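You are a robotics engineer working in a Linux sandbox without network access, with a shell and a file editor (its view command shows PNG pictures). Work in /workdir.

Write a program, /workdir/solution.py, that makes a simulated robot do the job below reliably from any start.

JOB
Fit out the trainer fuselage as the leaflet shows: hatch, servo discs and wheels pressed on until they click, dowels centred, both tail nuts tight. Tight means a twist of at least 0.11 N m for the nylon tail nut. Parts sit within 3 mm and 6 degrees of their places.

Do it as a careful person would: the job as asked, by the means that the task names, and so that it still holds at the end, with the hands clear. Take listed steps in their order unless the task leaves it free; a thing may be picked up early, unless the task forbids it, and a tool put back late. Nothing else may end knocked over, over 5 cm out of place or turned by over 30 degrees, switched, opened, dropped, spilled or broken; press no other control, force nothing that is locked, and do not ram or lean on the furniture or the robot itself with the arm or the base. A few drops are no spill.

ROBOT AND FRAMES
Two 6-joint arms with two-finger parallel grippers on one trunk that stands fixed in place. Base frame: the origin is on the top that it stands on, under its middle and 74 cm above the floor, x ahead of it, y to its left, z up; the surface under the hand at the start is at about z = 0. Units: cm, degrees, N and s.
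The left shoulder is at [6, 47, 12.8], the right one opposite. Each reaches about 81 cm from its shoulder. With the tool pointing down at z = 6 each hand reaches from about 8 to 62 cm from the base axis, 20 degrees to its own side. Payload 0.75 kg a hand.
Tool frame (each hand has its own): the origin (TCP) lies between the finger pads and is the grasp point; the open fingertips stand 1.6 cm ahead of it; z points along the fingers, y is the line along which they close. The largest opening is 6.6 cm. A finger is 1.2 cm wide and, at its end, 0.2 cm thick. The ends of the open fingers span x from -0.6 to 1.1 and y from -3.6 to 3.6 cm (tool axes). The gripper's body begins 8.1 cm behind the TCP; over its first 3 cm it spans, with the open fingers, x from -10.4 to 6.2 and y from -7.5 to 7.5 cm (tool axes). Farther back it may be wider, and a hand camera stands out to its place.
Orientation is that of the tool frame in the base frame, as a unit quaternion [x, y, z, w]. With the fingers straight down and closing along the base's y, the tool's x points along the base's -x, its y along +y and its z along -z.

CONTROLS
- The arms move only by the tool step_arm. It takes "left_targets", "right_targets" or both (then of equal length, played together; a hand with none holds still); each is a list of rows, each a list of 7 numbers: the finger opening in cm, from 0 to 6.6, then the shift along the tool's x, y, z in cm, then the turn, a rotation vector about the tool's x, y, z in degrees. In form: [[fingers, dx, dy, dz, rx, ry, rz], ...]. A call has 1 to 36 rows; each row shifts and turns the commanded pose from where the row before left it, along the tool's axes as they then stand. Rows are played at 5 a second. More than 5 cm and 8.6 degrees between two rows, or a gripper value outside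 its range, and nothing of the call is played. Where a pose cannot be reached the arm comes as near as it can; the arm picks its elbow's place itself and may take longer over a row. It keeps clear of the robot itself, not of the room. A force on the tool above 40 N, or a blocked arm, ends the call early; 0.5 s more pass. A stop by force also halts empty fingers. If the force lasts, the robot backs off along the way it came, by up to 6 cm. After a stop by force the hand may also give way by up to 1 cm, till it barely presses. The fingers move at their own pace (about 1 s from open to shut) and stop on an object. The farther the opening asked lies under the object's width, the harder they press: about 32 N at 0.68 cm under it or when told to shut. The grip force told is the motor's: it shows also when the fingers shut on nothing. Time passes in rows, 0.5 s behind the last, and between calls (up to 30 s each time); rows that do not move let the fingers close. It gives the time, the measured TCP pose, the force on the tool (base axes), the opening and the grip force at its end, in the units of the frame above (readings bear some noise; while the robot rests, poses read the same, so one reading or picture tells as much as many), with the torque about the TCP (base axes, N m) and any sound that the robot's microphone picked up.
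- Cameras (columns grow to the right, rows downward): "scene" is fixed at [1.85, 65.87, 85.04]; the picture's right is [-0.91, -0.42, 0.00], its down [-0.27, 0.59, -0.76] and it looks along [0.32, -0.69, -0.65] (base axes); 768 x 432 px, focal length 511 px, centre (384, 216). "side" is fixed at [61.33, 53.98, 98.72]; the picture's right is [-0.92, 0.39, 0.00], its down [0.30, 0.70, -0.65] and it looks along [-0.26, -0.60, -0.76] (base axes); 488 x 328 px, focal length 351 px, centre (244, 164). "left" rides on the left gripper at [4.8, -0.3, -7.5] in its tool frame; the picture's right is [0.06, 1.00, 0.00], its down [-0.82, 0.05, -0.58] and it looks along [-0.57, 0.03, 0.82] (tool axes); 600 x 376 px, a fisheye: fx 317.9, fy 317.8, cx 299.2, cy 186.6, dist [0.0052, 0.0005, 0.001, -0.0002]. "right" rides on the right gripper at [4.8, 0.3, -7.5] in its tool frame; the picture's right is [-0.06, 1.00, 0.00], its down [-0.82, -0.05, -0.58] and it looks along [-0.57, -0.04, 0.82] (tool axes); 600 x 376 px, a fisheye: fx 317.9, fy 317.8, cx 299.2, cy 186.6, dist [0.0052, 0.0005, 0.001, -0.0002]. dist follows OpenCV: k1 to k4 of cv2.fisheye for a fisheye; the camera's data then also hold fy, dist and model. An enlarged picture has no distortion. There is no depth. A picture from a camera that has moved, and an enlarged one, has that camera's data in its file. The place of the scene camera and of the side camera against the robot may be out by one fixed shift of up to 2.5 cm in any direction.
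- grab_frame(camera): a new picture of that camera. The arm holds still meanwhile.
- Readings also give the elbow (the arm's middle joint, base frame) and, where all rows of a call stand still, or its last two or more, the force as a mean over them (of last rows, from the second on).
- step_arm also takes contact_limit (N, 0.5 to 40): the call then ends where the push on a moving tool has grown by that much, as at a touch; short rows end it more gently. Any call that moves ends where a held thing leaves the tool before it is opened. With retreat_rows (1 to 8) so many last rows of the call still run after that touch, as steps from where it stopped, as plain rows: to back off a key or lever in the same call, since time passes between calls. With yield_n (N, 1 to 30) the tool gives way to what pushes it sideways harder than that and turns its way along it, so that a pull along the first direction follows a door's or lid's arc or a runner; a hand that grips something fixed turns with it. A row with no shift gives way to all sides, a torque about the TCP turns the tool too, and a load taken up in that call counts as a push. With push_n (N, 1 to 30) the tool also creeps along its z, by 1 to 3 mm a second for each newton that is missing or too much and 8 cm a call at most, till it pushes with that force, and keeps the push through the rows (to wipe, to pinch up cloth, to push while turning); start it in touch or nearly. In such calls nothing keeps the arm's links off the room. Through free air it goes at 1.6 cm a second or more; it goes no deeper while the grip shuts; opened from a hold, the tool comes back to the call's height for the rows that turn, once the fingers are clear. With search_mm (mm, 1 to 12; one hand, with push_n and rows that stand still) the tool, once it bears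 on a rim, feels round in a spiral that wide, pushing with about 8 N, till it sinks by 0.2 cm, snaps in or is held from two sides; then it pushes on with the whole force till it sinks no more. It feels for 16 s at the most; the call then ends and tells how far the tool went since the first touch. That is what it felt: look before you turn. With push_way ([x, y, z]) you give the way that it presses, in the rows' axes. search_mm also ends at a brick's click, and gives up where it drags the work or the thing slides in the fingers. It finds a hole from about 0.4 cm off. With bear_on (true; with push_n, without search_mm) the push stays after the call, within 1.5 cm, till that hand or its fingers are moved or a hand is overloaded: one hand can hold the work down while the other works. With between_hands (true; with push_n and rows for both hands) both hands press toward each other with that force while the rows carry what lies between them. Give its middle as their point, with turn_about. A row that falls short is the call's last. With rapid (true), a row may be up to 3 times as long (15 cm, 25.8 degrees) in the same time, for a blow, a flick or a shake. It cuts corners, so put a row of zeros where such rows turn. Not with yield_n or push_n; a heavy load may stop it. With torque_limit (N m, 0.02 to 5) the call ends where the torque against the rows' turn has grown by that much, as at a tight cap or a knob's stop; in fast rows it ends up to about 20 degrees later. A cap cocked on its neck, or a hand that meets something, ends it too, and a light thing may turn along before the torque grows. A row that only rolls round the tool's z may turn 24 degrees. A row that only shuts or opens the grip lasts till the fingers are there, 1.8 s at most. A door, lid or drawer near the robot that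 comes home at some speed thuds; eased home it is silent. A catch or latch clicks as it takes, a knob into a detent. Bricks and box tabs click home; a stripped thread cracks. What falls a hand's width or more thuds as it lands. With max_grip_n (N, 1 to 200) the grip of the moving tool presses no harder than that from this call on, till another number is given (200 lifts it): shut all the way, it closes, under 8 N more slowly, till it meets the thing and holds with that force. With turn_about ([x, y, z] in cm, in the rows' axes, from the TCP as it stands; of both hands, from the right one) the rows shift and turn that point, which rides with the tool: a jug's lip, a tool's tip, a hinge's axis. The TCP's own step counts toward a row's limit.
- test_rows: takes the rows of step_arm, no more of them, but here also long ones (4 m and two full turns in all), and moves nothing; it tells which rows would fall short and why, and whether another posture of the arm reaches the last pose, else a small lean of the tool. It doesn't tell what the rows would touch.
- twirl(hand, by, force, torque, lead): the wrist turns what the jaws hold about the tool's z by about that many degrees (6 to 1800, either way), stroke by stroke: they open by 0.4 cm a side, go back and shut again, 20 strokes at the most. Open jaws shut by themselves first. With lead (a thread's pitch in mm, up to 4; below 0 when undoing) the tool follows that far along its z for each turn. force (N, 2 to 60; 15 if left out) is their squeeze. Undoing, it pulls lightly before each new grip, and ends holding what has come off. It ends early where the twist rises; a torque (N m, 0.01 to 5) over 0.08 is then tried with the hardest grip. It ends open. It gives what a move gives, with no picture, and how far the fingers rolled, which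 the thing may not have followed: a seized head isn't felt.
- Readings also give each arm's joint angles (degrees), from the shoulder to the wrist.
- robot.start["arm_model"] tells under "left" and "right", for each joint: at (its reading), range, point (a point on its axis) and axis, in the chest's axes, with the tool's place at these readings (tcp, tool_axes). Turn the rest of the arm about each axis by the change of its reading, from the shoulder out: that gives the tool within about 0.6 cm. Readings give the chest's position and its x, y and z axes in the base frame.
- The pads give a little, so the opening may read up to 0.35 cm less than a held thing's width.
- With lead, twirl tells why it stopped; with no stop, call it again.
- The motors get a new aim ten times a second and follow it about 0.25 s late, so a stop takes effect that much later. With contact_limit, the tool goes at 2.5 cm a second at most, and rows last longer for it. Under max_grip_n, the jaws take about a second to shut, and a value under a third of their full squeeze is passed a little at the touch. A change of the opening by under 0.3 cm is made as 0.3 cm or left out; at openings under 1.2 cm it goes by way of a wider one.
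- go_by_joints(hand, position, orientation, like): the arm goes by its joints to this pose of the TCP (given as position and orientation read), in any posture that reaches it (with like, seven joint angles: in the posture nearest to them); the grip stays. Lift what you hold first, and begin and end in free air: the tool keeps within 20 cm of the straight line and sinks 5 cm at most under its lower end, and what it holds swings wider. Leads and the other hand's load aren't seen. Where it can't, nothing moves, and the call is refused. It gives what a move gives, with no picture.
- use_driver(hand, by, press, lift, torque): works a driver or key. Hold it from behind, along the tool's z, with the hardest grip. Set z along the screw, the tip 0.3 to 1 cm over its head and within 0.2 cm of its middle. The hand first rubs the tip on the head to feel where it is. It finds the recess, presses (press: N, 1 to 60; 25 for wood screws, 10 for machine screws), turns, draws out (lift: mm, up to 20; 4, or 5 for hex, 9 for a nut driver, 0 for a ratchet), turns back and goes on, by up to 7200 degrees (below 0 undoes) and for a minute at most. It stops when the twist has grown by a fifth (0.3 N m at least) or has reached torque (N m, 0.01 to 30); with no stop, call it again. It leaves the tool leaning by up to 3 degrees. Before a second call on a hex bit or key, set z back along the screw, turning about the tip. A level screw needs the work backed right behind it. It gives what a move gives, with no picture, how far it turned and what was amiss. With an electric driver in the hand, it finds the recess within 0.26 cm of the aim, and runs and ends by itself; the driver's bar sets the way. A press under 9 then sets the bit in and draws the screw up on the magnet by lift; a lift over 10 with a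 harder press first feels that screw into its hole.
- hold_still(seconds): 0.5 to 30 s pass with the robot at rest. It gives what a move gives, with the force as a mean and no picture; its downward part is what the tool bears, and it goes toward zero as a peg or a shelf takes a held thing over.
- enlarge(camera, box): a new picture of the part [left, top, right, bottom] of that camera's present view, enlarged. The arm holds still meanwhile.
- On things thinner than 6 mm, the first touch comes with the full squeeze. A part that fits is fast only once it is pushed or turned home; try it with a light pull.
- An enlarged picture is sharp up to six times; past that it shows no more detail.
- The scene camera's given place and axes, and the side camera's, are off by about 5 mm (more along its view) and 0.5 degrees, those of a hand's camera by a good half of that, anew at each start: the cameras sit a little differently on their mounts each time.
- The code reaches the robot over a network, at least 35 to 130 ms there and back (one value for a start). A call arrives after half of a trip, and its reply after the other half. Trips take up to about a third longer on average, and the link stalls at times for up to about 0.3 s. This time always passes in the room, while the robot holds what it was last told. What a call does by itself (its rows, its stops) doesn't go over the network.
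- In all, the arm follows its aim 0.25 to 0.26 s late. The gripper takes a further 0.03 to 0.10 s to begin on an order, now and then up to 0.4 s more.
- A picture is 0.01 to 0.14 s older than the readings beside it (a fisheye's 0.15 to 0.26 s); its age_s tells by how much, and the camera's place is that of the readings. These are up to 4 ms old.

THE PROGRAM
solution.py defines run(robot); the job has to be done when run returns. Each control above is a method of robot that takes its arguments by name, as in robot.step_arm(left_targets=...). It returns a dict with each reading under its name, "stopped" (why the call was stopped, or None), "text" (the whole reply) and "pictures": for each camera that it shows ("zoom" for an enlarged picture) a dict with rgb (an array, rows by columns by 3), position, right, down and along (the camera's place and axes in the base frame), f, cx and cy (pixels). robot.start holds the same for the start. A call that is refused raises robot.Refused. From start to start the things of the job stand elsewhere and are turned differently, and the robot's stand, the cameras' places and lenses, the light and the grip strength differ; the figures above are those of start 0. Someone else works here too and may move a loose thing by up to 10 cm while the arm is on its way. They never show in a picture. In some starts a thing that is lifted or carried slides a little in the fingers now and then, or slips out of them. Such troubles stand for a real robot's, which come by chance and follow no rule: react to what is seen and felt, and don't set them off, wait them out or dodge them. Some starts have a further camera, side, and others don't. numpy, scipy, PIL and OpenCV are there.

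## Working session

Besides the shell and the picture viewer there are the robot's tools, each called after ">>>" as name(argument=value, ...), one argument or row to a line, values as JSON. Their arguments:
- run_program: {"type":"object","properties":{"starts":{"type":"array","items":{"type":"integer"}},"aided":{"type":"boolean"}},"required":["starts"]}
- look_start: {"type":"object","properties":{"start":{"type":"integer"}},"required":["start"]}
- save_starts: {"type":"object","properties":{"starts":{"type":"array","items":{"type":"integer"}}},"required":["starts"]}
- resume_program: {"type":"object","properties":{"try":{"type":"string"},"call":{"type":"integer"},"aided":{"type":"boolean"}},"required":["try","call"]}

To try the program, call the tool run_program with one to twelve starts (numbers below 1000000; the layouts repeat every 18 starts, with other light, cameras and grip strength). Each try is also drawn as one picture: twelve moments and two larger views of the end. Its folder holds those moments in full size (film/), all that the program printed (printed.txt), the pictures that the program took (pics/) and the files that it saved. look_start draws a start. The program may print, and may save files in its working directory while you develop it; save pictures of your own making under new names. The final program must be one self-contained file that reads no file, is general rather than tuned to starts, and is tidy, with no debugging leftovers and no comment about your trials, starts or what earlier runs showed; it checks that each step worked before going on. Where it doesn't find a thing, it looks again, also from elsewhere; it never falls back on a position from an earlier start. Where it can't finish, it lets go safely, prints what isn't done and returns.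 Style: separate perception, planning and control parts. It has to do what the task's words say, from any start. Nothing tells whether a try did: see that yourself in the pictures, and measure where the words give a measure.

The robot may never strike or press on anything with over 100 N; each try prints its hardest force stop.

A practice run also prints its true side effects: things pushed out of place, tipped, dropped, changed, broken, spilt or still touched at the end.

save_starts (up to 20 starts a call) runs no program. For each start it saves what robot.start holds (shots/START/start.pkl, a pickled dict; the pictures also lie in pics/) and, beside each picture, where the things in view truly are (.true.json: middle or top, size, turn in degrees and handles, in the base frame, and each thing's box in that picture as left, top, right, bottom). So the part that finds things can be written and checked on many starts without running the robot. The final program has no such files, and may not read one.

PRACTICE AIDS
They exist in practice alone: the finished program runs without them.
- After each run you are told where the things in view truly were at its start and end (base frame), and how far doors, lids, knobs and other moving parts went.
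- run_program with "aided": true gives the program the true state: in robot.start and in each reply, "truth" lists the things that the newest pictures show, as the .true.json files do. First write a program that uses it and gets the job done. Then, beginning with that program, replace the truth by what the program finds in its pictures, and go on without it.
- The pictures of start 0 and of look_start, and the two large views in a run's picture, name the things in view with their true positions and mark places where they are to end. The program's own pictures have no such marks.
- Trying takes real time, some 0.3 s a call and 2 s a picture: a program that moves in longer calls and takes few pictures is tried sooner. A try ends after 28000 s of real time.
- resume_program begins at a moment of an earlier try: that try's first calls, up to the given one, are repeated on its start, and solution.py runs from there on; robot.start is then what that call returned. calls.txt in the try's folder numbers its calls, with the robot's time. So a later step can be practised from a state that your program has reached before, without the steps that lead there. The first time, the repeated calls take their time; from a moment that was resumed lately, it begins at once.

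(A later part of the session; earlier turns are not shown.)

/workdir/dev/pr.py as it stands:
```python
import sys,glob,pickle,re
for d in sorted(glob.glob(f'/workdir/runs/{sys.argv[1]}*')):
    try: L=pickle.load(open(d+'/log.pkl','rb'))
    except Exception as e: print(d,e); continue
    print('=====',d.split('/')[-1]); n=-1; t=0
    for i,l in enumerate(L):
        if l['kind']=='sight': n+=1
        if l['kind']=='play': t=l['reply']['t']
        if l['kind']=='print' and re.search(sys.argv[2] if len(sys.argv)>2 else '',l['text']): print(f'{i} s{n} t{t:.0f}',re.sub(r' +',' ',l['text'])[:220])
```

>>> run_program(
  starts=[0,4,10,5,15,14,1,2,6,8,9,13],
)

```text
start 0: the program ran to its end; ended at 315 s after 196 calls; force stops 0; side effects: none; picture: runs/027_start0/film.png
truly, at the start (base frame, cm): fuel tank middle [38.7, 19.0, 1.9], turned -83.0 degrees; receiver pack middle [27.3, -24.6, 1.4], turned -107.0 degrees; radio receiver middle [31.6, -19.0, 0.9], turned -101.0 degrees; tray servo middle [21.3, -30.7, 2.1], turned -113.0 degrees; tray servo middle [24.6, -38.7, 2.1], turned -91.0 degrees; tray servo middle [32.5, -47.5, 2.1], turned -87.0 degrees; wing dowel middle [29.9, -6.2, 1.9], turned -95.0 degrees; wing dowel middle [29.6, -9.4, 1.9], turned -95.0 degrees; tailplane middle [25.3, -65.3, 2.1], turned -100.0 degrees; tail fin middle [61.1, 17.4, 5.6], turned -122.0 degrees; tank hatch middle [30.8, 5.4, 1.1], turned -84.0 degrees; servo disc middle [29.3, -33.5, 0.5], turned -83.0 degrees; servo disc middle [34.6, -33.6, 0.5], turned -89.0 degrees; servo disc middle [30.9, -39.3, 0.5], turned -101.0 degrees; nylon tail nut middle [33.5, -54.9, 0.6], turned -64.0 degrees; nylon tail nut middle [19.2, -47.1, 0.6],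 turned -58.0 degrees
truly, at the end (base frame, cm): fuel tank middle [38.7, 19.0, 1.9], turned -83.0 degrees; receiver pack middle [27.3, -24.6, 1.4], turned -107.0 degrees; radio receiver middle [31.6, -19.0, 0.9], turned -101.0 degrees; tray servo middle [21.3, -30.7, 2.1], turned -113.0 degrees; tray servo middle [24.6, -38.7, 2.1], turned -91.0 degrees; tray servo middle [32.5, -47.5, 2.1], turned -87.0 degrees; wing dowel middle [33.2, -4.9, 1.9], turned 90.0 degrees; wing dowel middle [43.8, -10.9, 12.0], turned -90.0 degrees; tailplane middle [25.3, -65.3, 2.1], turned -100.0 degrees; tail fin middle [61.1, 17.4, 5.6], turned -122.0 degrees; tank hatch middle [30.8, 5.4, 1.1], turned -84.0 degrees; servo disc middle [29.3, -33.5, 0.5], turned -83.0 degrees; servo disc middle [34.6, -33.6, 0.5], turned -89.0 degrees; servo disc middle [30.9, -39.3, 0.5], turned -101.0 degrees; nylon tail nut middle [33.5, -54.9, 0.6], turned -64.0 degrees; nylon tail nut middle [19.2, -47.1, 0.6], turned -58.0 degrees
front dowel done at 42.0 134.6
right wheel done at 42.0 203.3
left wheel done at 308.2 210.9
real 641 cpu 76

start 4: the program ran to its end; ended at 273 s after 153 calls; force stops 0; side effects: none; picture: runs/027_start4/film.png
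truly, at the start (base frame, cm): fuel tank middle [36.5, 19.7, 1.9], turned -116.0 degrees; receiver pack middle [26.5, -25.9, 1.4], turned -78.0 degrees; radio receiver middle [33.8, -26.2, 0.9], turned -117.0 degrees; tray servo middle [20.4, -30.7, 2.1], turned -92.0 degrees; tray servo middle [24.5, -38.1, 2.1], turned -82.0 degrees; tray servo middle [25.4, -44.4, 2.1], turned -77.0 degrees; wing dowel middle [32.8, -11.0, 1.9], turned -94.0 degrees; wing dowel middle [32.5, -14.2, 1.9], turned -94.0 degrees; tailplane middle [26.7, -62.8, 2.1], turned -97.0 degrees; tail fin middle [61.1, 8.6, 5.6], turned -111.0 degrees; tank hatch middle [19.9, -6.6, 1.1], turned -95.0 degrees; servo disc middle [34.3, -32.0, 0.5], turned -74.0 degrees; servo disc middle [28.3, -30.8, 0.5], turned -93.0 degrees; servo disc middle [34.3, -42.5, 0.5], turned -113.0 degrees; nylon tail nut middle [33.9, -51.9, 0.6], turned -122.0 degrees; nylon tail nut middle [25.7, -54.9, 0.6], turned -96.0 degrees
truly, at the end (base frame, cm): fuel tank middle [36.5, 19.7, 1.9], turned -116.0 degrees; receiver pack middle [26.5, -25.9, 1.4], turned -78.0 degrees; radio receiver middle [33.8, -26.2, 0.9], turned -117.0 degrees; tray servo middle [20.4, -30.7, 2.1], turned -92.0 degrees; tray servo middle [24.5, -38.1, 2.1], turned -82.0 degrees; tray servo middle [25.4, -44.4, 2.1], turned -77.0 degrees; wing dowel middle [43.9, -10.9, 12.0], turned -90.0 degrees; wing dowel middle [32.5, -14.3, 1.9], turned -94.0 degrees; tailplane middle [26.7, -62.8, 2.1], turned -97.0 degrees; tail fin middle [61.1, 8.6, 5.6], turned -111.0 degrees; tank hatch middle [19.9, -6.6, 1.1], turned -95.0 degrees; servo disc middle [34.3, -32.0, 0.5], turned -74.0 degrees; servo disc middle [28.3, -30.8, 0.5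], turned -93.0 degrees; servo disc middle [34.3, -42.5, 0.5], turned -113.0 degrees; nylon tail nut middle [33.9, -51.9, 0.6], turned -122.0 degrees; nylon tail nut middle [25.7, -54.9, 0.6], turned -96.0 degrees
front dowel done at 40.4 140.1
right wheel done at 40.4 208.1
left wheel done at 265.9 215.9
real 495 cpu 81

start 10: the program ran to its end; ended at 286 s after 142 calls; force stops 0; side effects: none; picture: runs/027_start10/film.png
truly, at the start (base frame, cm): fuel tank middle [32.1, 26.6, 1.9], turned -93.0 degrees; receiver pack middle [25.4, -16.3, 1.4], turned -86.0 degrees; radio receiver middle [34.1, -13.4, 0.9], turned -77.0 degrees; tray servo middle [27.8, -22.0, 2.1], turned -99.0 degrees; tray servo middle [20.5, -23.0, 2.1], turned -57.0 degrees; tray servo middle [26.1, -32.1, 2.1], turned -87.0 degrees; wing dowel middle [28.7, 0.6, 1.9], turned -66.0 degrees; wing dowel middle [30.0, -2.4, 1.9], turned -66.0 degrees; tailplane middle [47.3, -52.2, 2.1], turned -96.0 degrees; tail fin middle [44.0, 24.2, 5.6], turned -115.0 degrees; tank hatch middle [29.4, 12.8, 1.1], turned -99.0 degrees; servo disc middle [35.3, -21.9, 0.5], turned -85.0 degrees; servo disc middle [33.8, -27.6, 0.5], turned -73.0 degrees; servo disc middle [34.2, -38.2, 0.5], turned -104.0 degrees; nylon tail nut middle [24.8, -37.5, 0.6], turned -99.0 degrees; nylon tail nut middle [20.4, -45.7, 0.6], turned -69.0 degrees
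truly, at the end (base frame, cm): fuel tank middle [32.1, 26.6, 1.9], turned -93.0 degrees; receiver pack middle [25.4, -16.3, 1.4], turned -86.0 degrees; radio receiver middle [34.1, -13.4, 0.9], turned -77.0 degrees; tray servo middle [27.8, -22.0, 2.1], turned -99.0 degrees; tray servo middle [20.5, -23.0, 2.1], turned -57.0 degrees; tray servo middle [26.1, -32.1, 2.1], turned -87.0 degrees; wing dowel middle [32.0, 0.3, 1.9], turned 98.0 degrees; wing dowel middle [32.3, -2.8, 1.9], turned -82.0 degrees; tailplane middle [47.3, -52.2, 2.1], turned -96.0 degrees; tail fin middle [44.0, 24.2, 5.6], turned -115.0 degrees; tank hatch middle [29.4, 12.8, 1.1], turned -99.0 degrees; servo disc middle [35.3, -21.9, 0.5], turned -85.0 degrees; servo disc middle [33.8, -27.6, 0.5], turned -73.0 degrees; servo disc middle [34.2, -38.2, 0.5], turned -104.0 degrees; nylon tail nut middle [24.8, -37.5, 0.6], turned -99.0 degrees; nylon tail nut middle [20.4, -45.7, 0.6], turned -69.0 degrees
right wheel done at 164.2 89.9
left wheel done at 237.1 89.9
front dowel TROUBLE the fingers missed it at [-15.57  14.47   1.82] from [-15.57  14.47   1.82]
front dowel NOT SEATED
front dowel TROUBLE it is not where it was at [-11.97  15.31   1.85] from [-11.97  15.31   1.85]
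front dowel NOT SEATED
front dowel FAILED no grip reaches both the part and its place
real 547 cpu 74

start 5: the program ran to its end; ended at 621 s after 461 calls; force stops 2, the hardest at 40 N; side effects: fu wheel0 is still touched; picture: runs/027_start5/film.png
truly, at the start (base frame, cm): fuel tank middle [33.4, 28.2, 1.9], turned -104.0 degrees; receiver pack middle [23.6, -14.4, 1.4], turned -74.0 degrees; radio receiver middle [32.0, -6.6, 0.9], turned -90.0 degrees; tray servo middle [26.2, -22.4, 2.1], turned -62.0 degrees; tray servo middle [25.2, -28.9, 2.1], turned -89.0 degrees; tray servo middle [34.9, -39.5, 2.1], turned -116.0 degrees; wing dowel middle [32.4, 0.5, 1.9], turned -90.0 degrees; wing dowel middle [32.5, -2.7, 1.9], turned -90.0 degrees; tailplane middle [28.6, -52.2, 2.1], turned -88.0 degrees; tail fin middle [57.8, 25.6, 5.6], turned -93.0 degrees; tank hatch middle [31.0, 12.9, 1.1], turned -103.0 degrees; servo disc middle [32.7, -19.7, 0.5], turned -78.0 degrees; servo disc middle [34.8, -24.4, 0.5], turned -100.0 degrees; servo disc middle [33.1, -34.3, 0.5], turned -89.0 degrees; nylon tail nut middle [18.8, -34.2, 0.6], turned -85.0 degrees; nylon tail nut middle [22.9, -37.5, 0.6], turned -80.0 degrees
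truly, at the end (base frame, cm): fuel tank middle [33.4, 28.2, 1.9], turned -104.0 degrees; receiver pack middle [23.6, -14.4, 1.4], turned -74.0 degrees; radio receiver middle [32.0, -6.6, 0.9], turned -90.0 degrees; tray servo middle [26.2, -22.4, 2.1], turned -62.0 degrees; tray servo middle [25.2, -28.9, 2.1], turned -89.0 degrees; tray servo middle [34.9, -39.5, 2.1], turned -116.0 degrees; wing dowel middle [32.4, 0.5, 1.9], turned -90.0 degrees; wing dowel middle [32.5, -2.7, 1.9], turned -90.0 degrees; tailplane middle [28.6, -52.2, 2.1], turned -88.0 degrees; tail fin middle [57.8, 25.6, 5.6], turned -93.0 degrees; tank hatch middle [31.0, 12.9, 1.1], turned -103.0 degrees; servo disc middle [32.7, -19.7, 0.5], turned -78.0 degrees; servo disc middle [34.8, -24.4, 0.5], turned -100.0 degrees; servo disc middle [33.1, -34.3, 0.5], turned -89.0 degrees; nylon tail nut middle [18.8, -34.2, 0.6], turned -85.0 degrees; nylon tail nut middle [22.9, -37.5, 0.6], turned -80.0 degrees
right wheel TROUBLE it is not where it was put at [ -9.1  -10.71   4.36] from [ 6.41 27.37  3.12]
right wheel NOT SEATED
right wheel TROUBLE stopped (left hand): the force on the tool passed its limit at 40 N (the readings are from after the stop); the commanded pose is now the measured one at [13.88 31.61  3.28] from [13.88 31.61  3.28]
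right wheel NOT SEATED
                                          ~~~~~~~~~~~~^^
  File "solution.py", line 930, in solids
    return placed(self.kind.solids, self.pose)
  File "solution.py", line 224, in placed
    return [solid.moved(matrix, traced) for solid in solids]
            ~~~~~~~~~~~^^^^^^^^^^^^^^^^
  File "solution.py", line 218, in moved
    other.planes = np.c_[normals, self.planes[:, 3] - normals @ matrix[:3, 3]]
                   ~~~~~^^^^^^^^^^^^^^^^^^^^^^^^^^^^^^^^^^^^^^^^^^^^^^^^^^^^^^
    def __getitem__(self, key):
    
TimeoutError

real 1126 cpu 135

start 15: the program ran to its end; ended at 653 s after 339 calls; force stops 1, the hardest at 40 N; side effects: fu wheel0 is still touched; picture: runs/027_start15/film.png
truly, at the start (base frame, cm): fuel tank middle [30.1, 28.6, 1.9], turned -99.0 degrees; receiver pack middle [21.4, -13.8, 1.4], turned -76.0 degrees; radio receiver middle [32.5, -11.8, 0.9], turned -65.0 degrees; tray servo middle [22.1, -18.9, 2.1], turned -85.0 degrees; tray servo middle [19.4, -24.8, 2.1], turned -81.0 degrees; tray servo middle [35.4, -38.1, 2.1], turned -113.0 degrees; wing dowel middle [30.5, 2.4, 1.9], turned -111.0 degrees; wing dowel middle [29.4, -0.5, 1.9], turned -111.0 degrees; tailplane middle [46.6, -52.1, 2.1], turned -60.0 degrees; tail fin middle [61.0, 23.8, 5.6], turned -84.0 degrees; tank hatch middle [24.9, 14.0, 1.1], turned -83.0 degrees; servo disc middle [31.8, -20.8, 0.5], turned -103.0 degrees; servo disc middle [32.6, -27.1, 0.5], turned -97.0 degrees; servo disc middle [25.7, -32.2, 0.5], turned -86.0 degrees; nylon tail nut middle [28.6, -36.6, 0.6], turned -80.0 degrees; nylon tail nut middle [25.4, -42.0, 0.6], turned -93.0 degrees
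truly, at the end (base frame, cm): fuel tank middle [30.1, 28.6, 1.9], turned -99.0 degrees; receiver pack middle [21.4, -13.8, 1.4], turned -76.0 degrees; radio receiver middle [32.5, -11.8, 0.9], turned -65.0 degrees; tray servo middle [22.1, -18.9, 2.1], turned -85.0 degrees; tray servo middle [19.4, -24.8, 2.1], turned -81.0 degrees; tray servo middle [35.4, -38.1, 2.1], turned -113.0 degrees; wing dowel middle [28.0, 0.5, 1.9], turned 70.0 degrees; wing dowel middle [27.6, -2.6, 1.9], turned -110.0 degrees; tailplane middle [46.6, -52.1, 2.1], turned -60.0 degrees; tail fin middle [61.0, 23.8, 5.6], turned -84.0 degrees; tank hatch middle [24.7, 14.5, 1.1], turned -81.0 degrees; servo disc middle [31.8, -20.8, 0.5], turned -103.0 degrees; servo disc middle [32.6, -27.1, 0.5], turned -97.0 degrees; servo disc middle [25.7, -32.2, 0.5], turned -86.0 degrees; nylon tail nut middle [28.6, -36.6, 0.6], turned -80.0 degrees; nylon tail nut middle [25.4, -42.0, 0.6], turned -93.0 degrees
right wheel done at 149.9 89.0
left wheel TROUBLE it is not where it was put at [-9.5  10.9   4.57] from [23.83 24.44  3.1 ]
left wheel NOT SEATED
left wheel TROUBLE it is not where it was at [-8.26 11.4   3.03] from [-8.26 11.4   3.03]
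left wheel NOT SEATED
left wheel TROUBLE it is not where it was at [-9.9  11.55  3.09] from [-9.9  11.55  3.09]
left wheel NOT SEATED
left wheel TROUBLE it is not where it was at [-10.16  11.39   3.04] from [-10.16  11.39   3.04]
left wheel NOT SEATED
left wheel TROUBLE it is not where it was at [-9.95 11.47  3.06] from [-9.95 11.47  3.06]
left wheel NOT SEATED
left wheel TROUBLE stopped (left hand): the force on the tool passed its limit at 40 N (the readings are from after the stop); the commanded pose is now the measured one at [-9.39 11.14  3.08] from [-9.39 11.14  3.08]
left wheel NOT SEATED
2, in joints
    bare = inverse(self.base(side)) @ tools @ inverse(twist_pose(self.value(side, self.REMAINDER)))
                   ~~~~~~~~~^^^^^^
  File "solution.py", line 859, in base
    return inverse(self.fuselage) @ shoulder @ twist_pose(self.value(side, self.FOOTING)) @ inverse(shoulder)
                                               ~~~~~~~~~~^^^^^^^^^^^^^^^^^^^^^^^^^^^^^^^^
  File "solution.py", line 87, in twist_pose
    return pose(twist[:3], turn_matrix(twist[3:]))
                           ~~~~~~~~~~~^^^^^^^^^^^
  File "solution.py", line 38, in turn_matrix
    return cv2.Rodrigues(np.asarray(vector, float))[0]
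           ~~~~~~~~~~~~~^^^^^^^^^^^^^^^^^^^^^^^^^^^
TimeoutError

real 1016 cpu 141

start 14: the program ran to its end; ended at 211 s after 94 calls; force stops 0; side effects: none; picture: runs/027_start14/film.png
truly, at the start (base frame, cm): fuel tank middle [36.5, 34.2, 1.9], turned -117.0 degrees; receiver pack middle [23.9, -8.7, 1.4], turned -74.0 degrees; radio receiver middle [32.0, -7.2, 0.9], turned -115.0 degrees; tray servo middle [22.9, -17.7, 2.1], turned -87.0 degrees; tray servo middle [33.1, -32.2, 2.1], turned -101.0 degrees; tray servo middle [23.2, -24.7, 2.1], turned -50.0 degrees; wing dowel middle [31.7, 3.0, 1.9], turned -77.0 degrees; wing dowel middle [32.4, -0.2, 1.9], turned -77.0 degrees; tailplane middle [45.2, -51.7, 2.1], turned -105.0 degrees; tail fin middle [55.9, 25.9, 5.6], turned -83.0 degrees; tank hatch middle [14.0, 7.6, 1.1], turned -97.0 degrees; servo disc middle [32.9, -15.0, 0.5], turned -74.0 degrees; servo disc middle [32.3, -22.0, 0.5], turned -74.0 degrees; servo disc middle [34.1, -27.4, 0.5], turned -91.0 degrees; nylon tail nut middle [32.7, -41.9, 0.6], turned -62.0 degrees; nylon tail nut middle [18.4, -33.0, 0.6], turned -62.0 degrees
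truly, at the end (base frame, cm): fuel tank middle [36.5, 34.2, 1.9], turned -117.0 degrees; receiver pack middle [23.9, -8.7, 1.4], turned -74.0 degrees; radio receiver middle [32.0, -7.2, 0.9], turned -115.0 degrees; tray servo middle [22.9, -17.7, 2.1], turned -87.0 degrees; tray servo middle [33.1, -32.2, 2.1], turned -101.0 degrees; tray servo middle [23.2, -24.7, 2.1], turned -50.0 degrees; wing dowel middle [31.7, 3.0, 1.9], turned -77.0 degrees; wing dowel middle [32.4, -0.2, 1.9], turned -77.0 degrees; tailplane middle [45.2, -51.7, 2.1], turned -105.0 degrees; tail fin middle [55.9, 25.9, 5.6], turned -83.0 degrees; tank hatch middle [14.0, 7.6, 1.1], turned -97.0 degrees; servo disc middle [32.9, -15.0, 0.5], turned -74.0 degrees; servo disc middle [32.3, -22.0, 0.5], turned -74.0 degrees; servo disc middle [34.1, -27.4, 0.5], turned -91.0 degrees; nylon tail nut middle [32.7, -41.9, 0.6], turned -62.0 degrees; nylon tail nut middle [18.4, -33.0, 0.6], turned -62.0 degrees
right wheel done at 148.3 95.4
left wheel done at 205.5 95.4
real 414 cpu 62

start 1: the program ran to its end; ended at 347 s after 123 calls; force stops 0; side effects: none; picture: runs/027_start1/film.png
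truly, at the start (base frame, cm): fuel tank middle [25.5, 26.7, 1.9], turned -122.0 degrees; receiver pack middle [18.5, -21.0, 1.4], turned -85.0 degrees; radio receiver middle [25.7, -14.0, 0.9], turned -60.0 degrees; tray servo middle [17.4, -25.6, 2.1], turned -89.0 degrees; tray servo middle [17.3, -31.3, 2.1], turned -109.0 degrees; tray servo middle [32.3, -46.6, 2.1], turned -75.0 degrees; wing dowel middle [26.5, -3.6, 1.9], turned -77.0 degrees; wing dowel middle [27.2, -6.8, 1.9], turned -77.0 degrees; tailplane middle [24.1, -63.4, 2.1], turned -84.0 degrees; tail fin middle [57.0, 17.5, 5.6], turned -86.0 degrees; tank hatch middle [22.3, 12.1, 1.1], turned -99.0 degrees; servo disc middle [23.7, -25.6, 0.5], turned -88.0 degrees; servo disc middle [28.6, -30.9, 0.5], turned -103.0 degrees; servo disc middle [28.3, -36.7, 0.5], turned -122.0 degrees; nylon tail nut middle [20.4, -42.1, 0.6], turned -71.0 degrees; nylon tail nut middle [18.0, -53.1, 0.6], turned -68.0 degrees
truly, at the end (base frame, cm): fuel tank middle [25.5, 26.7, 1.9], turned -122.0 degrees; receiver pack middle [18.5, -21.0, 1.4], turned -85.0 degrees; radio receiver middle [25.7, -14.0, 0.9], turned -60.0 degrees; tray servo middle [17.4, -25.6, 2.1], turned -89.0 degrees; tray servo middle [17.3, -31.3, 2.1], turned -109.0 degrees; tray servo middle [32.3, -46.6, 2.1], turned -75.0 degrees; wing dowel middle [28.3, -4.3, 1.9], turned 100.0 degrees; wing dowel middle [27.8, -7.5, 1.9], turned -80.0 degrees; tailplane middle [24.1, -63.4, 2.1], turned -84.0 degrees; tail fin middle [57.0, 17.5, 5.6], turned -86.0 degrees; tank hatch middle [22.3, 12.1, 1.1], turned -99.0 degrees; servo disc middle [23.7, -25.6, 0.5], turned -88.0 degrees; servo disc middle [28.6, -30.9, 0.5],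 turned -103.0 degrees; servo disc middle [28.3, -36.7, 0.5], turned -122.0 degrees; nylon tail nut middle [20.4, -42.1, 0.6], turned -71.0 degrees; nylon tail nut middle [18.0, -53.1, 0.6], turned -68.0 degrees
right wheel done at 152.1 93.3
left wheel done at 209.2 93.3
tailplane TROUBLE it lies where no hand can get at it
tailplane TROUBLE it lies where no hand can get at it
tailplane TROUBLE it lies where no hand can get at it
tailplane TROUBLE it lies where no hand can get at it
tailplane TROUBLE it lies where no hand can get at it
tailplane TROUBLE it lies where no hand can get at it
tailplane TROUBLE it lies where no hand can get at it
tailplane TROUBLE it lies where no hand can get at it
tailplane TROUBLE it lies where no hand can get at it
tailplane TROUBLE it lies where no hand can get at it
tailplane TROUBLE it lies where no hand can get at it
tailplane TROUBLE it lies where no hand can get at it
tailplane FAILED it would not go into its place
real 714 cpu 180

start 2: the program ran to its end; ended at 425 s after 221 calls; force stops 0; side effects: none; picture: runs/027_start2/film.png
truly, at the start (base frame, cm): fuel tank middle [33.4, 33.2, 1.9], turned -94.0 degrees; receiver pack middle [21.8, -8.0, 1.4], turned -72.0 degrees; radio receiver middle [29.2, -11.6, 0.9], turned -88.0 degrees; tray servo middle [21.1, -15.1, 2.1], turned -91.0 degrees; tray servo middle [26.7, -32.4, 2.1], turned -85.0 degrees; tray servo middle [21.8, -19.6, 2.1], turned -68.0 degrees; wing dowel middle [24.8, 5.2, 1.9], turned -111.0 degrees; wing dowel middle [23.6, 2.2, 1.9], turned -111.0 degrees; tailplane middle [33.6, -52.2, 2.1], turned -93.0 degrees; tail fin middle [49.5, 24.4, 5.6], turned -80.0 degrees; tank hatch middle [19.3, 16.2, 1.1], turned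 -106.0 degrees; servo disc middle [30.0, -16.5, 0.5], turned -72.0 degrees; servo disc middle [29.3, -20.9, 0.5], turned -91.0 degrees; servo disc middle [33.7, -31.0, 0.5], turned -97.0 degrees; nylon tail nut middle [15.6, -21.7, 0.6], turned -109.0 degrees; nylon tail nut middle [12.3, -26.0, 0.6], turned -55.0 degrees
truly, at the end (base frame, cm): fuel tank middle [33.4, 33.2, 1.9], turned -94.0 degrees; receiver pack middle [21.8, -8.0, 1.4], turned -72.0 degrees; radio receiver middle [29.2, -11.6, 0.9], turned -88.0 degrees; tray servo middle [21.1, -15.1, 2.1], turned -91.0 degrees; tray servo middle [26.7, -32.4, 2.1], turned -85.0 degrees; tray servo middle [21.8, -19.6, 2.1], turned -68.0 degrees; wing dowel middle [24.8, 5.2, 1.9], turned -111.0 degrees; wing dowel middle [23.6, 2.2, 1.9], turned -111.0 degrees; tailplane middle [39.0, -37.6, 13.6], turned -89.0 degrees; tail fin middle [49.5, 24.4, 5.6], turned -80.0 degrees; tank hatch middle [19.3, 16.2, 1.1], turned -106.0 degrees; servo disc middle [30.0, -16.5, 0.5], turned -72.0 degrees; servo disc middle [29.3, -20.9, 0.5], turned -91.0 degrees; servo disc middle [33.7, -31.0, 0.5], turned -97.0 degrees; nylon tail nut middle [15.6, -21.7, 0.6], turned -109.0 degrees; nylon tail nut middle [12.3, -26.0, 0.6], turned -55.0 degrees
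right wheel done at 155.1 97.7
left wheel TROUBLE out of reach at [18.92 23.6   3.08] from [18.92 23.6   3.08]
left wheel NOT SEATED
left wheel TROUBLE out of reach at [18.79 23.63  3.07] from [18.79 23.63  3.07]
left wheel NOT SEATED
left wheel TROUBLE out of reach at [18.82 23.59  3.13] from [18.82 23.59  3.13]
left wheel NOT SEATED
left wheel TROUBLE out of reach at [18.9  23.59  3.13] from [18.9  23.59  3.13]
left wheel NOT SEATED
left wheel TROUBLE out of reach at [18.87 23.58  3.29] from [18.87 23.58  3.29]
left wheel NOT SEATED
left wheel TROUBLE out of reach at [18.68 23.53  3.39] from [18.68 23.53  3.39]
left wheel NOT SEATED
left wheel TROUBLE out of reach at [18.83 23.6   3.17] from [18.83 23.6   3.17]
left wheel NOT SEATED
left wheel TROUBLE out of reach at [18.68 23.42  3.4 ] from [18.68 23.42  3.4 ]
left wheel NOT SEATED
left wheel TROUBLE out of reach at [18.89 23.64  3.13] from [18.89 23.64  3.13]
left wheel NOT SEATED
left wheel TROUBLE out of reach at [18.74 23.57  3.4 ] from [18.74 23.57  3.4 ]
left wheel NOT SEATED
left wheel TROUBLE out of reach at [18.81 23.63  3.15] from [18.81 23.63  3.15]
left wheel NOT SEATED
left wheel TROUBLE out of reach at [18.87 23.59  3.45] from [18.87 23.59  3.45]
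left wheel NOT SEATED
left wheel FAILED it would not go into its place
tailplane TROUBLE it lies where no hand can get at it
dragged to [-70.46   4.81   1.82] -17.78 due [-69.12   5.44   1.76] -11.2
tailplane done at 345.8 420.7
real 751 cpu 100

start 6: the program ran to its end; ended at 441 s after 181 calls; force stops 0; side effects: none; picture: runs/027_start6/film.png
truly, at the start (base frame, cm): fuel tank middle [32.0, 37.6, 1.9], turned -78.0 degrees; receiver pack middle [17.4, -8.9, 1.4], turned -101.0 degrees; radio receiver middle [27.6, -7.3, 0.9], turned -89.0 degrees; tray servo middle [17.9, -14.4, 2.1], turned -104.0 degrees; tray servo middle [21.2, -22.6, 2.1], turned -60.0 degrees; tray servo middle [32.6, -36.6, 2.1], turned -114.0 degrees; wing dowel middle [24.4, 3.7, 1.9], turned -111.0 degrees; wing dowel middle [23.3, 0.7, 1.9], turned -111.0 degrees; tailplane middle [33.8, -53.5, 2.1], turned -96.0 degrees; tail fin middle [53.6, 25.9, 5.6], turned -53.0 degrees; tank hatch middle [20.4, 15.3, 1.1], turned -107.0 degrees; servo disc middle [27.0, -14.3, 0.5], turned -83.0 degrees; servo disc middle [28.9, -22.4, 0.5], turned -95.0 degrees; servo disc middle [28.3, -27.5, 0.5], turned -74.0 degrees; nylon tail nut middle [21.8, -32.2, 0.6], turned -119.0 degrees; nylon tail nut middle [25.7, -42.2, 0.6], turned -99.0 degrees
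truly, at the end (base frame, cm): fuel tank middle [32.0, 37.6, 1.9], turned -78.0 degrees; receiver pack middle [17.4, -8.9, 1.4], turned -101.0 degrees; radio receiver middle [27.6, -7.3, 0.9], turned -89.0 degrees; tray servo middle [17.9, -14.4, 2.1], turned -104.0 degrees; tray servo middle [21.2, -22.6, 2.1], turned -60.0 degrees; tray servo middle [32.6, -36.6, 2.1], turned -114.0 degrees; wing dowel middle [24.4, 3.7, 1.9], turned -111.0 degrees; wing dowel middle [23.3, 0.7, 1.9], turned -111.0 degrees; tailplane middle [33.8, -53.5, 2.1], turned -96.0 degrees; tail fin middle [53.6, 25.9, 5.6], turned -53.0 degrees; tank hatch middle [20.4, 15.3, 1.1], turned -107.0 degrees; servo disc middle [27.0, -14.3, 0.5], turned -83.0 degrees; servo disc middle [28.9, -22.4, 0.5], turned -95.0 degrees; servo disc middle [28.3, -27.5, 0.5], turned -74.0 degrees; nylon tail nut middle [10.8, -15.5, 0.6], turned -126.0 degrees; nylon tail nut middle [14.5, -0.8, 0.6], turned -153.0 degrees
right wheel done at 164.0 98.1
left wheel done at 223.1 98.1
tailplane TROUBLE it lies where no hand can get at it
tailplane TROUBLE it lies where no hand can get at it
tailplane TROUBLE it lies where no hand can get at it
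tailplane TROUBLE it lies where no hand can get at it
tailplane TROUBLE it lies where no hand can get at it
tailplane TROUBLE it lies where no hand can get at it
tailplane TROUBLE it lies where no hand can get at it
tailplane TROUBLE it lies where no hand can get at it
tailplane TROUBLE it lies where no hand can get at it
tailplane TROUBLE it lies where no hand can get at it
tailplane FAILED it would not go into its place
real 777 cpu 122

start 8: the program ran to its end; ended at 315 s after 159 calls; force stops 0; side effects: none; picture: runs/027_start8/film.png
truly, at the start (base frame, cm): fuel tank middle [31.2, 38.2, 1.9], turned -79.0 degrees; receiver pack middle [16.7, -8.1, 1.4], turned -97.0 degrees; radio receiver middle [25.3, -10.5, 0.9], turned -75.0 degrees; tray servo middle [20.1, -16.6, 2.1], turned -115.0 degrees; tray servo middle [16.5, -22.5, 2.1], turned -87.0 degrees; tray servo middle [27.4, -36.6, 2.1], turned -67.0 degrees; wing dowel middle [24.1, 2.6, 1.9], turned -82.0 degrees; wing dowel middle [24.5, -0.6, 1.9], turned -82.0 degrees; tailplane middle [30.9, -51.8, 2.1], turned -96.0 degrees; tail fin middle [43.4, 37.6, 5.6], turned -93.0 degrees; tank hatch middle [27.9, 15.3, 1.1], turned -104.0 degrees; servo disc middle [27.7, -17.2, 0.5], turned -97.0 degrees; servo disc middle [25.3, -22.2, 0.5], turned -60.0 degrees; servo disc middle [26.9, -27.8, 0.5], turned -99.0 degrees; nylon tail nut middle [29.7, -41.5, 0.6], turned -60.0 degrees; nylon tail nut middle [7.4, -26.2, 0.6], turned -83.0 degrees
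truly, at the end (base frame, cm): fuel tank middle [31.2, 38.2, 1.9], turned -79.0 degrees; receiver pack middle [16.7, -8.1, 1.4], turned -97.0 degrees; radio receiver middle [25.3, -10.5, 0.9], turned -75.0 degrees; tray servo middle [20.1, -16.6, 2.1], turned -115.0 degrees; tray servo middle [16.5, -22.5, 2.1], turned -87.0 degrees; tray servo middle [27.4, -36.6, 2.1], turned -67.0 degrees; wing dowel middle [24.1, 2.6, 1.9], turned -82.0 degrees; wing dowel middle [24.5, -0.6, 1.9], turned -82.0 degrees; tailplane middle [39.1, -37.6, 13.6], turned -90.0 degrees; tail fin middle [43.4, 37.6, 5.6], turned -93.0 degrees; tank hatch middle [27.9, 15.3, 1.1], turned -104.0 degrees; servo disc middle [27.7, -17.2, 0.5], turned -97.0 degrees; servo disc middle [25.3, -22.2, 0.5], turned -60.0 degrees; servo disc middle [26.9, -27.8, 0.5], turned -99.0 degrees; nylon tail nut middle [11.5, 13.9, 0.6], turned -49.0 degrees; nylon tail nut middle [7.4, -26.2, 0.6], turned -83.0 degrees
right wheel done at 161.6 96.0
left wheel done at 215.8 96.0
dragged to [-70.12   7.59   1.82] -19.19 due [-68.65   7.96   1.82] -13.8
tailplane done at 227.3 311.5
real 594 cpu 75

start 9: the program ran to its end; ended at 361 s after 179 calls; force stops 0; side effects: none; picture: runs/027_start9/film.png
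truly, at the start (base frame, cm): fuel tank middle [33.4, 32.6, 1.9], turned -105.0 degrees; receiver pack middle [23.1, -16.3, 1.4], turned -91.0 degrees; radio receiver middle [33.6, -11.6, 0.9], turned -92.0 degrees; tray servo middle [23.4, -22.0, 2.1], turned -56.0 degrees; tray servo middle [22.9, -27.6, 2.1], turned -76.0 degrees; tray servo middle [36.0, -38.6, 2.1], turned -112.0 degrees; wing dowel middle [30.5, -1.0, 1.9], turned -58.0 degrees; wing dowel middle [32.2, -3.8, 1.9], turned -58.0 degrees; tailplane middle [48.4, -57.5, 2.1], turned -90.0 degrees; tail fin middle [59.7, 30.1, 5.6], turned -111.0 degrees; tank hatch middle [16.4, 3.2, 1.1], turned -73.0 degrees; servo disc middle [31.0, -17.1, 0.5], turned -75.0 degrees; servo disc middle [32.7, -23.3, 0.5], turned -116.0 degrees; servo disc middle [35.3, -28.7, 0.5], turned -85.0 degrees; nylon tail nut middle [16.9, -36.3, 0.6], turned -66.0 degrees; nylon tail nut middle [32.9, -47.7, 0.6], turned -57.0 degrees
truly, at the end (base frame, cm): fuel tank middle [33.4, 32.6, 1.9], turned -105.0 degrees; receiver pack middle [23.1, -16.3, 1.4], turned -91.0 degrees; radio receiver middle [33.6, -11.6, 0.9], turned -92.0 degrees; tray servo middle [23.4, -22.0, 2.1], turned -56.0 degrees; tray servo middle [22.9, -27.6, 2.1], turned -76.0 degrees; tray servo middle [36.0, -38.6, 2.1], turned -112.0 degrees; wing dowel middle [31.3, -1.1, 1.9], turned -64.0 degrees; wing dowel middle [32.7, -3.9, 1.9], turned -64.0 degrees; tailplane middle [44.1, -42.5, 13.6], turned -90.0 degrees; tail fin middle [59.7, 30.1, 5.6], turned -111.0 degrees; tank hatch middle [16.4, 3.2, 1.1], turned -73.0 degrees; servo disc middle [31.0, -17.1, 0.5], turned -75.0 degrees; servo disc middle [32.7, -23.3, 0.5],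 turned -116.0 degrees; servo disc middle [35.3, -28.7, 0.5], turned -85.0 degrees; nylon tail nut middle [16.9, -36.3, 0.6], turned -66.0 degrees; nylon tail nut middle [25.3, 7.0, 0.6], turned -65.0 degrees
right wheel done at 153.1 93.5
left wheel done at 221.3 93.5
tailplane TROUBLE it lies where no hand can get at it
dragged to [-70.69  -5.13   1.84] -14.55 due [-69.33  -4.59   1.8 ] -7.95
tailplane done at 233.7 357.9
real 671 cpu 90

start 13: the program ran to its end; ended at 315 s after 158 calls; force stops 0; side effects: none; picture: runs/027_start13/film.png
truly, at the start (base frame, cm): fuel tank middle [28.9, 31.2, 1.9], turned -95.0 degrees; receiver pack middle [20.7, -8.5, 1.4], turned -95.0 degrees; radio receiver middle [28.3, -7.8, 0.9], turned -73.0 degrees; tray servo middle [22.7, -14.8, 2.1], turned -85.0 degrees; tray servo middle [17.2, -24.2, 2.1], turned -90.0 degrees; tray servo middle [14.2, -17.3, 2.1], turned -93.0 degrees; wing dowel middle [26.7, 5.4, 1.9], turned -110.0 degrees; wing dowel middle [25.6, 2.4, 1.9], turned -110.0 degrees; tailplane middle [41.3, -49.9, 2.1], turned -122.0 degrees; tail fin middle [55.0, 29.5, 5.6], turned -86.0 degrees; tank hatch middle [12.7, 7.8, 1.1], turned -103.0 degrees; servo disc middle [29.9, -16.5, 0.5], turned -80.0 degrees; servo disc middle [26.1, -23.1, 0.5], turned -64.0 degrees; servo disc middle [28.9, -30.7, 0.5], turned -83.0 degrees; nylon tail nut middle [23.8, -36.2, 0.6], turned -73.0 degrees; nylon tail nut middle [15.2, -27.8, 0.6], turned -71.0 degrees
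truly, at the end (base frame, cm): fuel tank middle [28.9, 31.2, 1.9], turned -95.0 degrees; receiver pack middle [20.7, -8.5, 1.4], turned -95.0 degrees; radio receiver middle [28.3, -7.8, 0.9], turned -73.0 degrees; tray servo middle [22.7, -14.8, 2.1], turned -85.0 degrees; tray servo middle [17.2, -24.2, 2.1], turned -90.0 degrees; tray servo middle [14.2, -17.3, 2.1], turned -93.0 degrees; wing dowel middle [26.7, 5.4, 1.9], turned -110.0 degrees; wing dowel middle [25.6, 2.4, 1.9], turned -110.0 degrees; tailplane middle [39.1, -37.5, 13.6], turned -90.0 degrees; tail fin middle [55.0, 29.5, 5.6], turned -86.0 degrees; tank hatch middle [12.7, 7.8, 1.1], turned -103.0 degrees; servo disc middle [29.9, -16.5, 0.5], turned -80.0 degrees; servo disc middle [26.1, -23.1, 0.5], turned -64.0 degrees; servo disc middle [28.9, -30.7, 0.5], turned -83.0 degrees; nylon tail nut middle [22.0, 16.8, 0.6], turned 90.0 degrees; nylon tail nut middle [15.2, -27.8, 0.6], turned -71.0 degrees
right wheel done at 159.8 95.6
left wheel done at 209.7 95.6
dragged to [-67.66  -2.6    1.84] -17.91 due [-68.6   -1.72   1.79] -24.93
tailplane done at 221.4 307.4
real 596 cpu 77
```

```bash
cd /workdir; python dev/pr.py 027_start5 '' | sed -n 1,32p | cut -c1-170;  python dev/pr.py 027_start15 '' | sed -n 1,70p | cut -c1-170
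```

```text
===== 027_start5
51 s11 t102 wheel grip miss [ 0.03 0.11 -0.1 ] width -0.08 tilt 3.67 left 32.6
55 s12 t104 held 0.95 [-0.12 -0.01 0.01 -0.44 0.09 -0. ]
56 s12 t104 lean 0 [2.96 8.78 0.12] 0.46
57 s12 t104 lean 0.5 [ 2.72 5.99 -0.06] 0.5
58 s12 t104 lean 1 [ 2.61 3.25 -0.05] 0.53
59 s12 t104 lean 1.6 [ 0.38 0.32 -0. ] 0.55
60 s12 t104 lean 2.5 [ 1.32 -1.86 -0.16] 0.55
61 s12 t104 lean 3.8 [ 2.24 -5.32 0.01] 0.55
65 s13 t116 held 0.92 [-0.01 -0. 0.01 -0.06 0.33 -0.06]
67 s13 t116 lean 0 [2.82 8.8 0.04] 0.46
68 s13 t116 lean 0.5 [2.82 6.01 0.14] 0.5
69 s13 t116 lean 1 [ 2.57 3.26 -0.09] 0.53
70 s13 t116 lean 1.6 [1.14 0.38 0.17] 0.55
71 s13 t116 lean 2.5 [ 1.23 -2.05 0.13] 0.55
72 s13 t116 lean 3.8 [ 2.26 -5.48 0.07] 0.55
74 s13 t123 down [ 0. -0.1 -0.08] [-1.8, 1.0, 1.7]
77 s14 t123 held 0.91 [-0. 0.01 -0.01 0.01 0.01 0.01]
81 s15 t123 held 0.9 [-0. 0. 0. -0.17 0.07 -0.02]
85 s16 t123 held 0.91 [ 0. 0. 0. -0.08 0.02 -0.01]
87 s16 t123 right wheel try 0 miss [ 0.12 -0.08 0.34]
89 s16 t137 wiggled [ 0.62 -0.01 0.65]
92 s17 t137 held 0.88 [-0.01 -0. 0.03 0.34 -3.72 0.28]
96 s18 t137 held 0.89 [ 0. -0. -0. 0. -0.02 -0.02]
100 s19 t137 held 0.89 [-0. -0. 0. -0. -0.03 0.03]
102 s19 t137 right wheel try 1 miss [ 0.14 -0.06 0.45]
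104 s19 t152 wiggled [ 0.44 -0.02 0.71]
107 s20 t152 held 0.89 [ 0. 0. 0. -0. -0.3 -0.01]
111 s21 t152 held 0.89 [-0. -0. 0. 0.13 0.04 -0.03]
115 s22 t152 held 0.9 [ 0. 0. -0. -0.12 0.01 0.01]
117 s22 t152 right wheel try 2 miss [ 0.02 -0.03 0.43]
119 s22 t168 wiggled [0.42 0.01 0.7 ]
===== 027_start15
51 s11 t103 wheel grip miss [ 0.03 -0. -0.08] width -0.07 tilt 3.77 left 32.2
55 s12 t105 held 0.94 [ 0.08 -0.01 0.01 -0.2 0.31 -0.21]
56 s12 t105 lean 0 [2.71 8.2 0.12] 0.48
57 s12 t105 lean 0.5 [2.71 5.39 0.02] 0.52
58 s12 t105 lean 1 [ 2.56 2.76 -0.08] 0.55
59 s12 t105 lean 1.6 [ 0.18 -0.15 0.21] 0.55
60 s12 t105 lean 2.5 [ 0.92 -1.88 0.17] 0.55
61 s12 t105 lean 3.8 [ 2.04 -5.25 0.2 ] 0.55
65 s13 t117 held 0.91 [-0.01 -0. 0.02 0.08 0.47 -0.16]
67 s13 t117 lean 0 [2.19 8.23 0.14] 0.48
68 s13 t117 lean 0.5 [ 2.75 5.48 -0.24] 0.52
69 s13 t117 lean 1 [2.65 2.87 0.34] 0.55
70 s13 t117 lean 1.6 [ 0.11 -0.14 0.35] 0.55
71 s13 t117 lean 2.5 [ 0.65 -1.87 0.2 ] 0.55
72 s13 t117 lean 3.8 [ 1.82 -5.18 0.31] 0.55
74 s13 t123 down [ 0.12 -0.16 0.03] [2.0, -1.2, 2.0]
77 s14 t123 held 0.9 [-0. 0. 0. -0.18 0.04 0.05]
79 s14 t123 right wheel try 0 miss [ 0.05 0.1 -0.05]
82 s15 t123 held 0.91 [-0. -0. 0. -0.39 0.03 0.04]
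87 s15 t134 stuck 0.54 -0.05 0.27
90 s15 t138 stuck 0.27 -0.05 0.21
91 s15 t138 right wheel short 0.21 
93 s15 t141 press 0.45 [ 0.11 -0.18 0.14] [23.7, -3.8, -2.1] 
95 s15 t144 press 0.72 [ 0.17 -0.08 0.14] [20.8, 2.1, -2.9] snap
102 s16 t150 right wheel seen 0.88 short, aside 0.1 0.02 angle 1.93
103 s16 t150 right wheel done at 149.9 89.0
115 s17 t167 wheel grip miss [ 0.03 -0.01 -0.04] width -0.11 tilt 21.16 left 31.8
119 s18 t168 held 0.9 [-0.01 -0. 0.03 0.04 0.17 0.47]
120 s18 t168 lean 0 [-0.16 2.78 -0.44] 0.55
121 s18 t168 lean 0.5 [-0.25 1.04 -0.48] 0.55
122 s18 t168 lean 1 [-0.04 -0.34 -0.44] 0.55
123 s18 t168 lean 1.6 [-0.06 -0.32 -0.5 ] 0.55
124 s18 t168 lean 2.5 [ 0.01 -0.38 -0.49] 0.55
125 s18 t168 lean 3.8 [ 0. -0.41 -0.45] 0.55
129 s19 t180 held 0.95 [ 0.02 -0.02 0.08 -0.44 -0.58 -0.16]
131 s19 t180 lean 0 [-0.04 2.03 -0.27] 0.55
132 s19 t180 lean 0.5 [ 0.15 0.62 -0.44] 0.55
133 s19 t180 lean 1 [ 0.43 0.2 -0.24] 0.55
134 s19 t180 lean 1.6 [ 0.47 0.21 -0.29] 0.55
135 s19 t180 lean 2.5 [ 0.47 0.25 -0.3 ] 0.55
136 s19 t180 lean 3.8 [ 0.46 0.25 -0.33] 0.55
138 s19 t185 down [-0.35 0.2 0.79] [0.9, -2.9, 12.0]
141 s20 t185 held 0.92 [ 0.03 -0.02 -0.07 0.54 -8.67 1.09]
146 s21 t185 held 0.71 [ 0.09 0.07 -0.28 -0.54 -19.51 1.87]
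151 s22 t185 held 0.73 [ 0.06 0.03 -0.18 -0.25 -1.5 0.54]
153 s22 t185 left wheel try 0 miss [-0.09 0.05 -0.01]
155 s22 t200 wiggled [-0.31 0.01 0.02]
159 s23 t200 held 0.73 [-0.01 -0. 0. -0.7 -0.3 -0.42]
161 s23 t200 left wheel try 1 miss [-0.09 0.05 0.04]
163 s23 t208 wiggled [-0.21 -0. 0.03]
167 s24 t208 held 0.74 [ 0.01 -0. 0.03 -0.39 0.44 -0.43]
169 s24 t208 left wheel try 2 miss [-0.09 0.09 0.02]
171 s24 t217 wiggled [-0.25 0.07 0.04]
175 s25 t217 held 0.74 [-0.03 -0. 0.01 -0.28 -0.5 -0.14]
177 s25 t217 left wheel try 3 miss [-0.13 0.08 -0.02]
179 s25 t226 wiggled [-0.28 0.04 0.03]
183 s26 t226 held 0.75 [-0. 0. -0. 0.11 -0.14 0.03]
185 s26 t226 left wheel try 4 miss [-0.08 0.04 0. ]
187 s26 t235 wiggled [-0.19 0.02 0.06]
191 s27 t235 held 0.74 [ 0. -0. 0.02 -0.25 0.27 -0.3 ]
193 s27 t235 left wheel try 5 miss [-0.12 0.15 0.04]
195 s27 t244 wiggled [-0.27 0.15 0.06]
199 s28 t244 held 0.74 [-0.01 -0. 0.03 -0.63 0.19 -0.49]
201 s28 t244 left wheel try 6 miss [-0.08 0.09 -0. ]
203 s28 t253 wiggled [-0.21 0.1 0.02]
207 s29 t253 held 0.76 [-0. 0. 0.01 0.05 0.07 0.07]
209 s29 t253 left wheel try 7 miss [-0.01 -0.1 -0.02]
211 s29 t262 wiggled [ 0.06 -0.63 -0.02]
215 s30 t262 held 0.77 [ 0.01 0.01 -0. -0.22 0.06 -0.24]
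```

```bash
cd /workdir; python dev/show.py 027_start5 72 104 | cut -c1-210; python dev/show.py 027_start5 p 13 14 16 17 19 22
```

```text
72 >> lean 3.8 [ 2.26 -5.48  0.07] 0.55
73 t122.8 l come_near/trace/follow n11  tip [ -9.64 -13.54   3.76] lag [ 0.16  0.69  0.17  0.57 -0.03 -0.42] -++--+ F [-1.8  1.   1.7] o5.31  
74 >> down [ 0.   -0.1  -0.08] [-1.8, 1.0, 1.7]
76   fit s14 wheel q0.91 n339 s0.1 d [-0.01  0.    0.01] [-0.01 -0.   -0.01]
77 >> held 0.91 [-0.    0.01 -0.01  0.01  0.01  0.01]
78   fit s14 fuselage q0.64 n653 s3.4 d [0.01 0.03 0.14] [-0.17  0.09  0.24]
80   fit s15 wheel q0.90 n330 s0.1 d [-0.  0. -0.] [-0.07  0.17  0.04]
81 >> held 0.9 [-0.    0.    0.   -0.17  0.07 -0.02]
82   fit s15 fuselage q0.54 n857 s4.0 d [-0.02 -0.04  0.12] [-0.04  0.17  0.03]
84   fit s16 wheel q0.91 n327 s0.1 d [-0. -0. -0.] [-0.02  0.08  0.02]
85 >> held 0.91 [ 0.    0.    0.   -0.08  0.02 -0.01]
86   fit s16 fuselage q0.54 n914 s4.7 d [ 0.05  0.08 -0.1 ] [ 0.13 -0.02 -0.13]
87 >> right wheel try 0 miss [ 0.12 -0.08  0.34]
88 t137.2 l wiggle/wiggle/push n11  tip [ -9.52 -11.86   3.94] lag [ 1.86  1.6   0.61  0.46 -0.77 -0.28] --+--+ F [13.6 -5.5 -0.9] o5.31  
89 >> wiggled [ 0.62 -0.01  0.65]
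91   fit s17 wheel q0.88 n307 s1.5 d [ 0.01  0.02 -0.02] [ 3.72 -0.32 -0.26]
92 >> held 0.88 [-0.01 -0.    0.03  0.34 -3.72  0.28]
93   fit s17 fuselage q0.55 n880 s3.5 d [ 0.02 -0.   -0.08] [-0.06 -0.12  0.03]
95   fit s18 wheel q0.89 n306 s0.0 d [ 0. -0.  0.] [ 0.02 -0.    0.02]
96 >> held 0.89 [ 0.   -0.   -0.    0.   -0.02 -0.02]
97   fit s18 fuselage q0.55 n912 s2.3 d [-0.02  0.06 -0.02] [ 0.09  0.06 -0.09]
99   fit s19 wheel q0.89 n313 s0.0 d [0. 0. 0.] [ 0.03  0.   -0.03]
100 >> held 0.89 [-0.   -0.    0.   -0.   -0.03  0.03]
101   fit s19 fuselage q0.59 n846 s2.8 d [-0.    0.   -0.03] [-0.01 -0.   -0.2 ]
102 >> right wheel try 1 miss [ 0.14 -0.06  0.45]
103 t152.4 l wiggle/wiggle/push n11  tip [ -9.62 -11.83   4.26] lag [ 1.86  1.55  0.41  0.22 -0.56  0.02] --+--+ F [11.2 -2.9 -0.6] o5.31  
```

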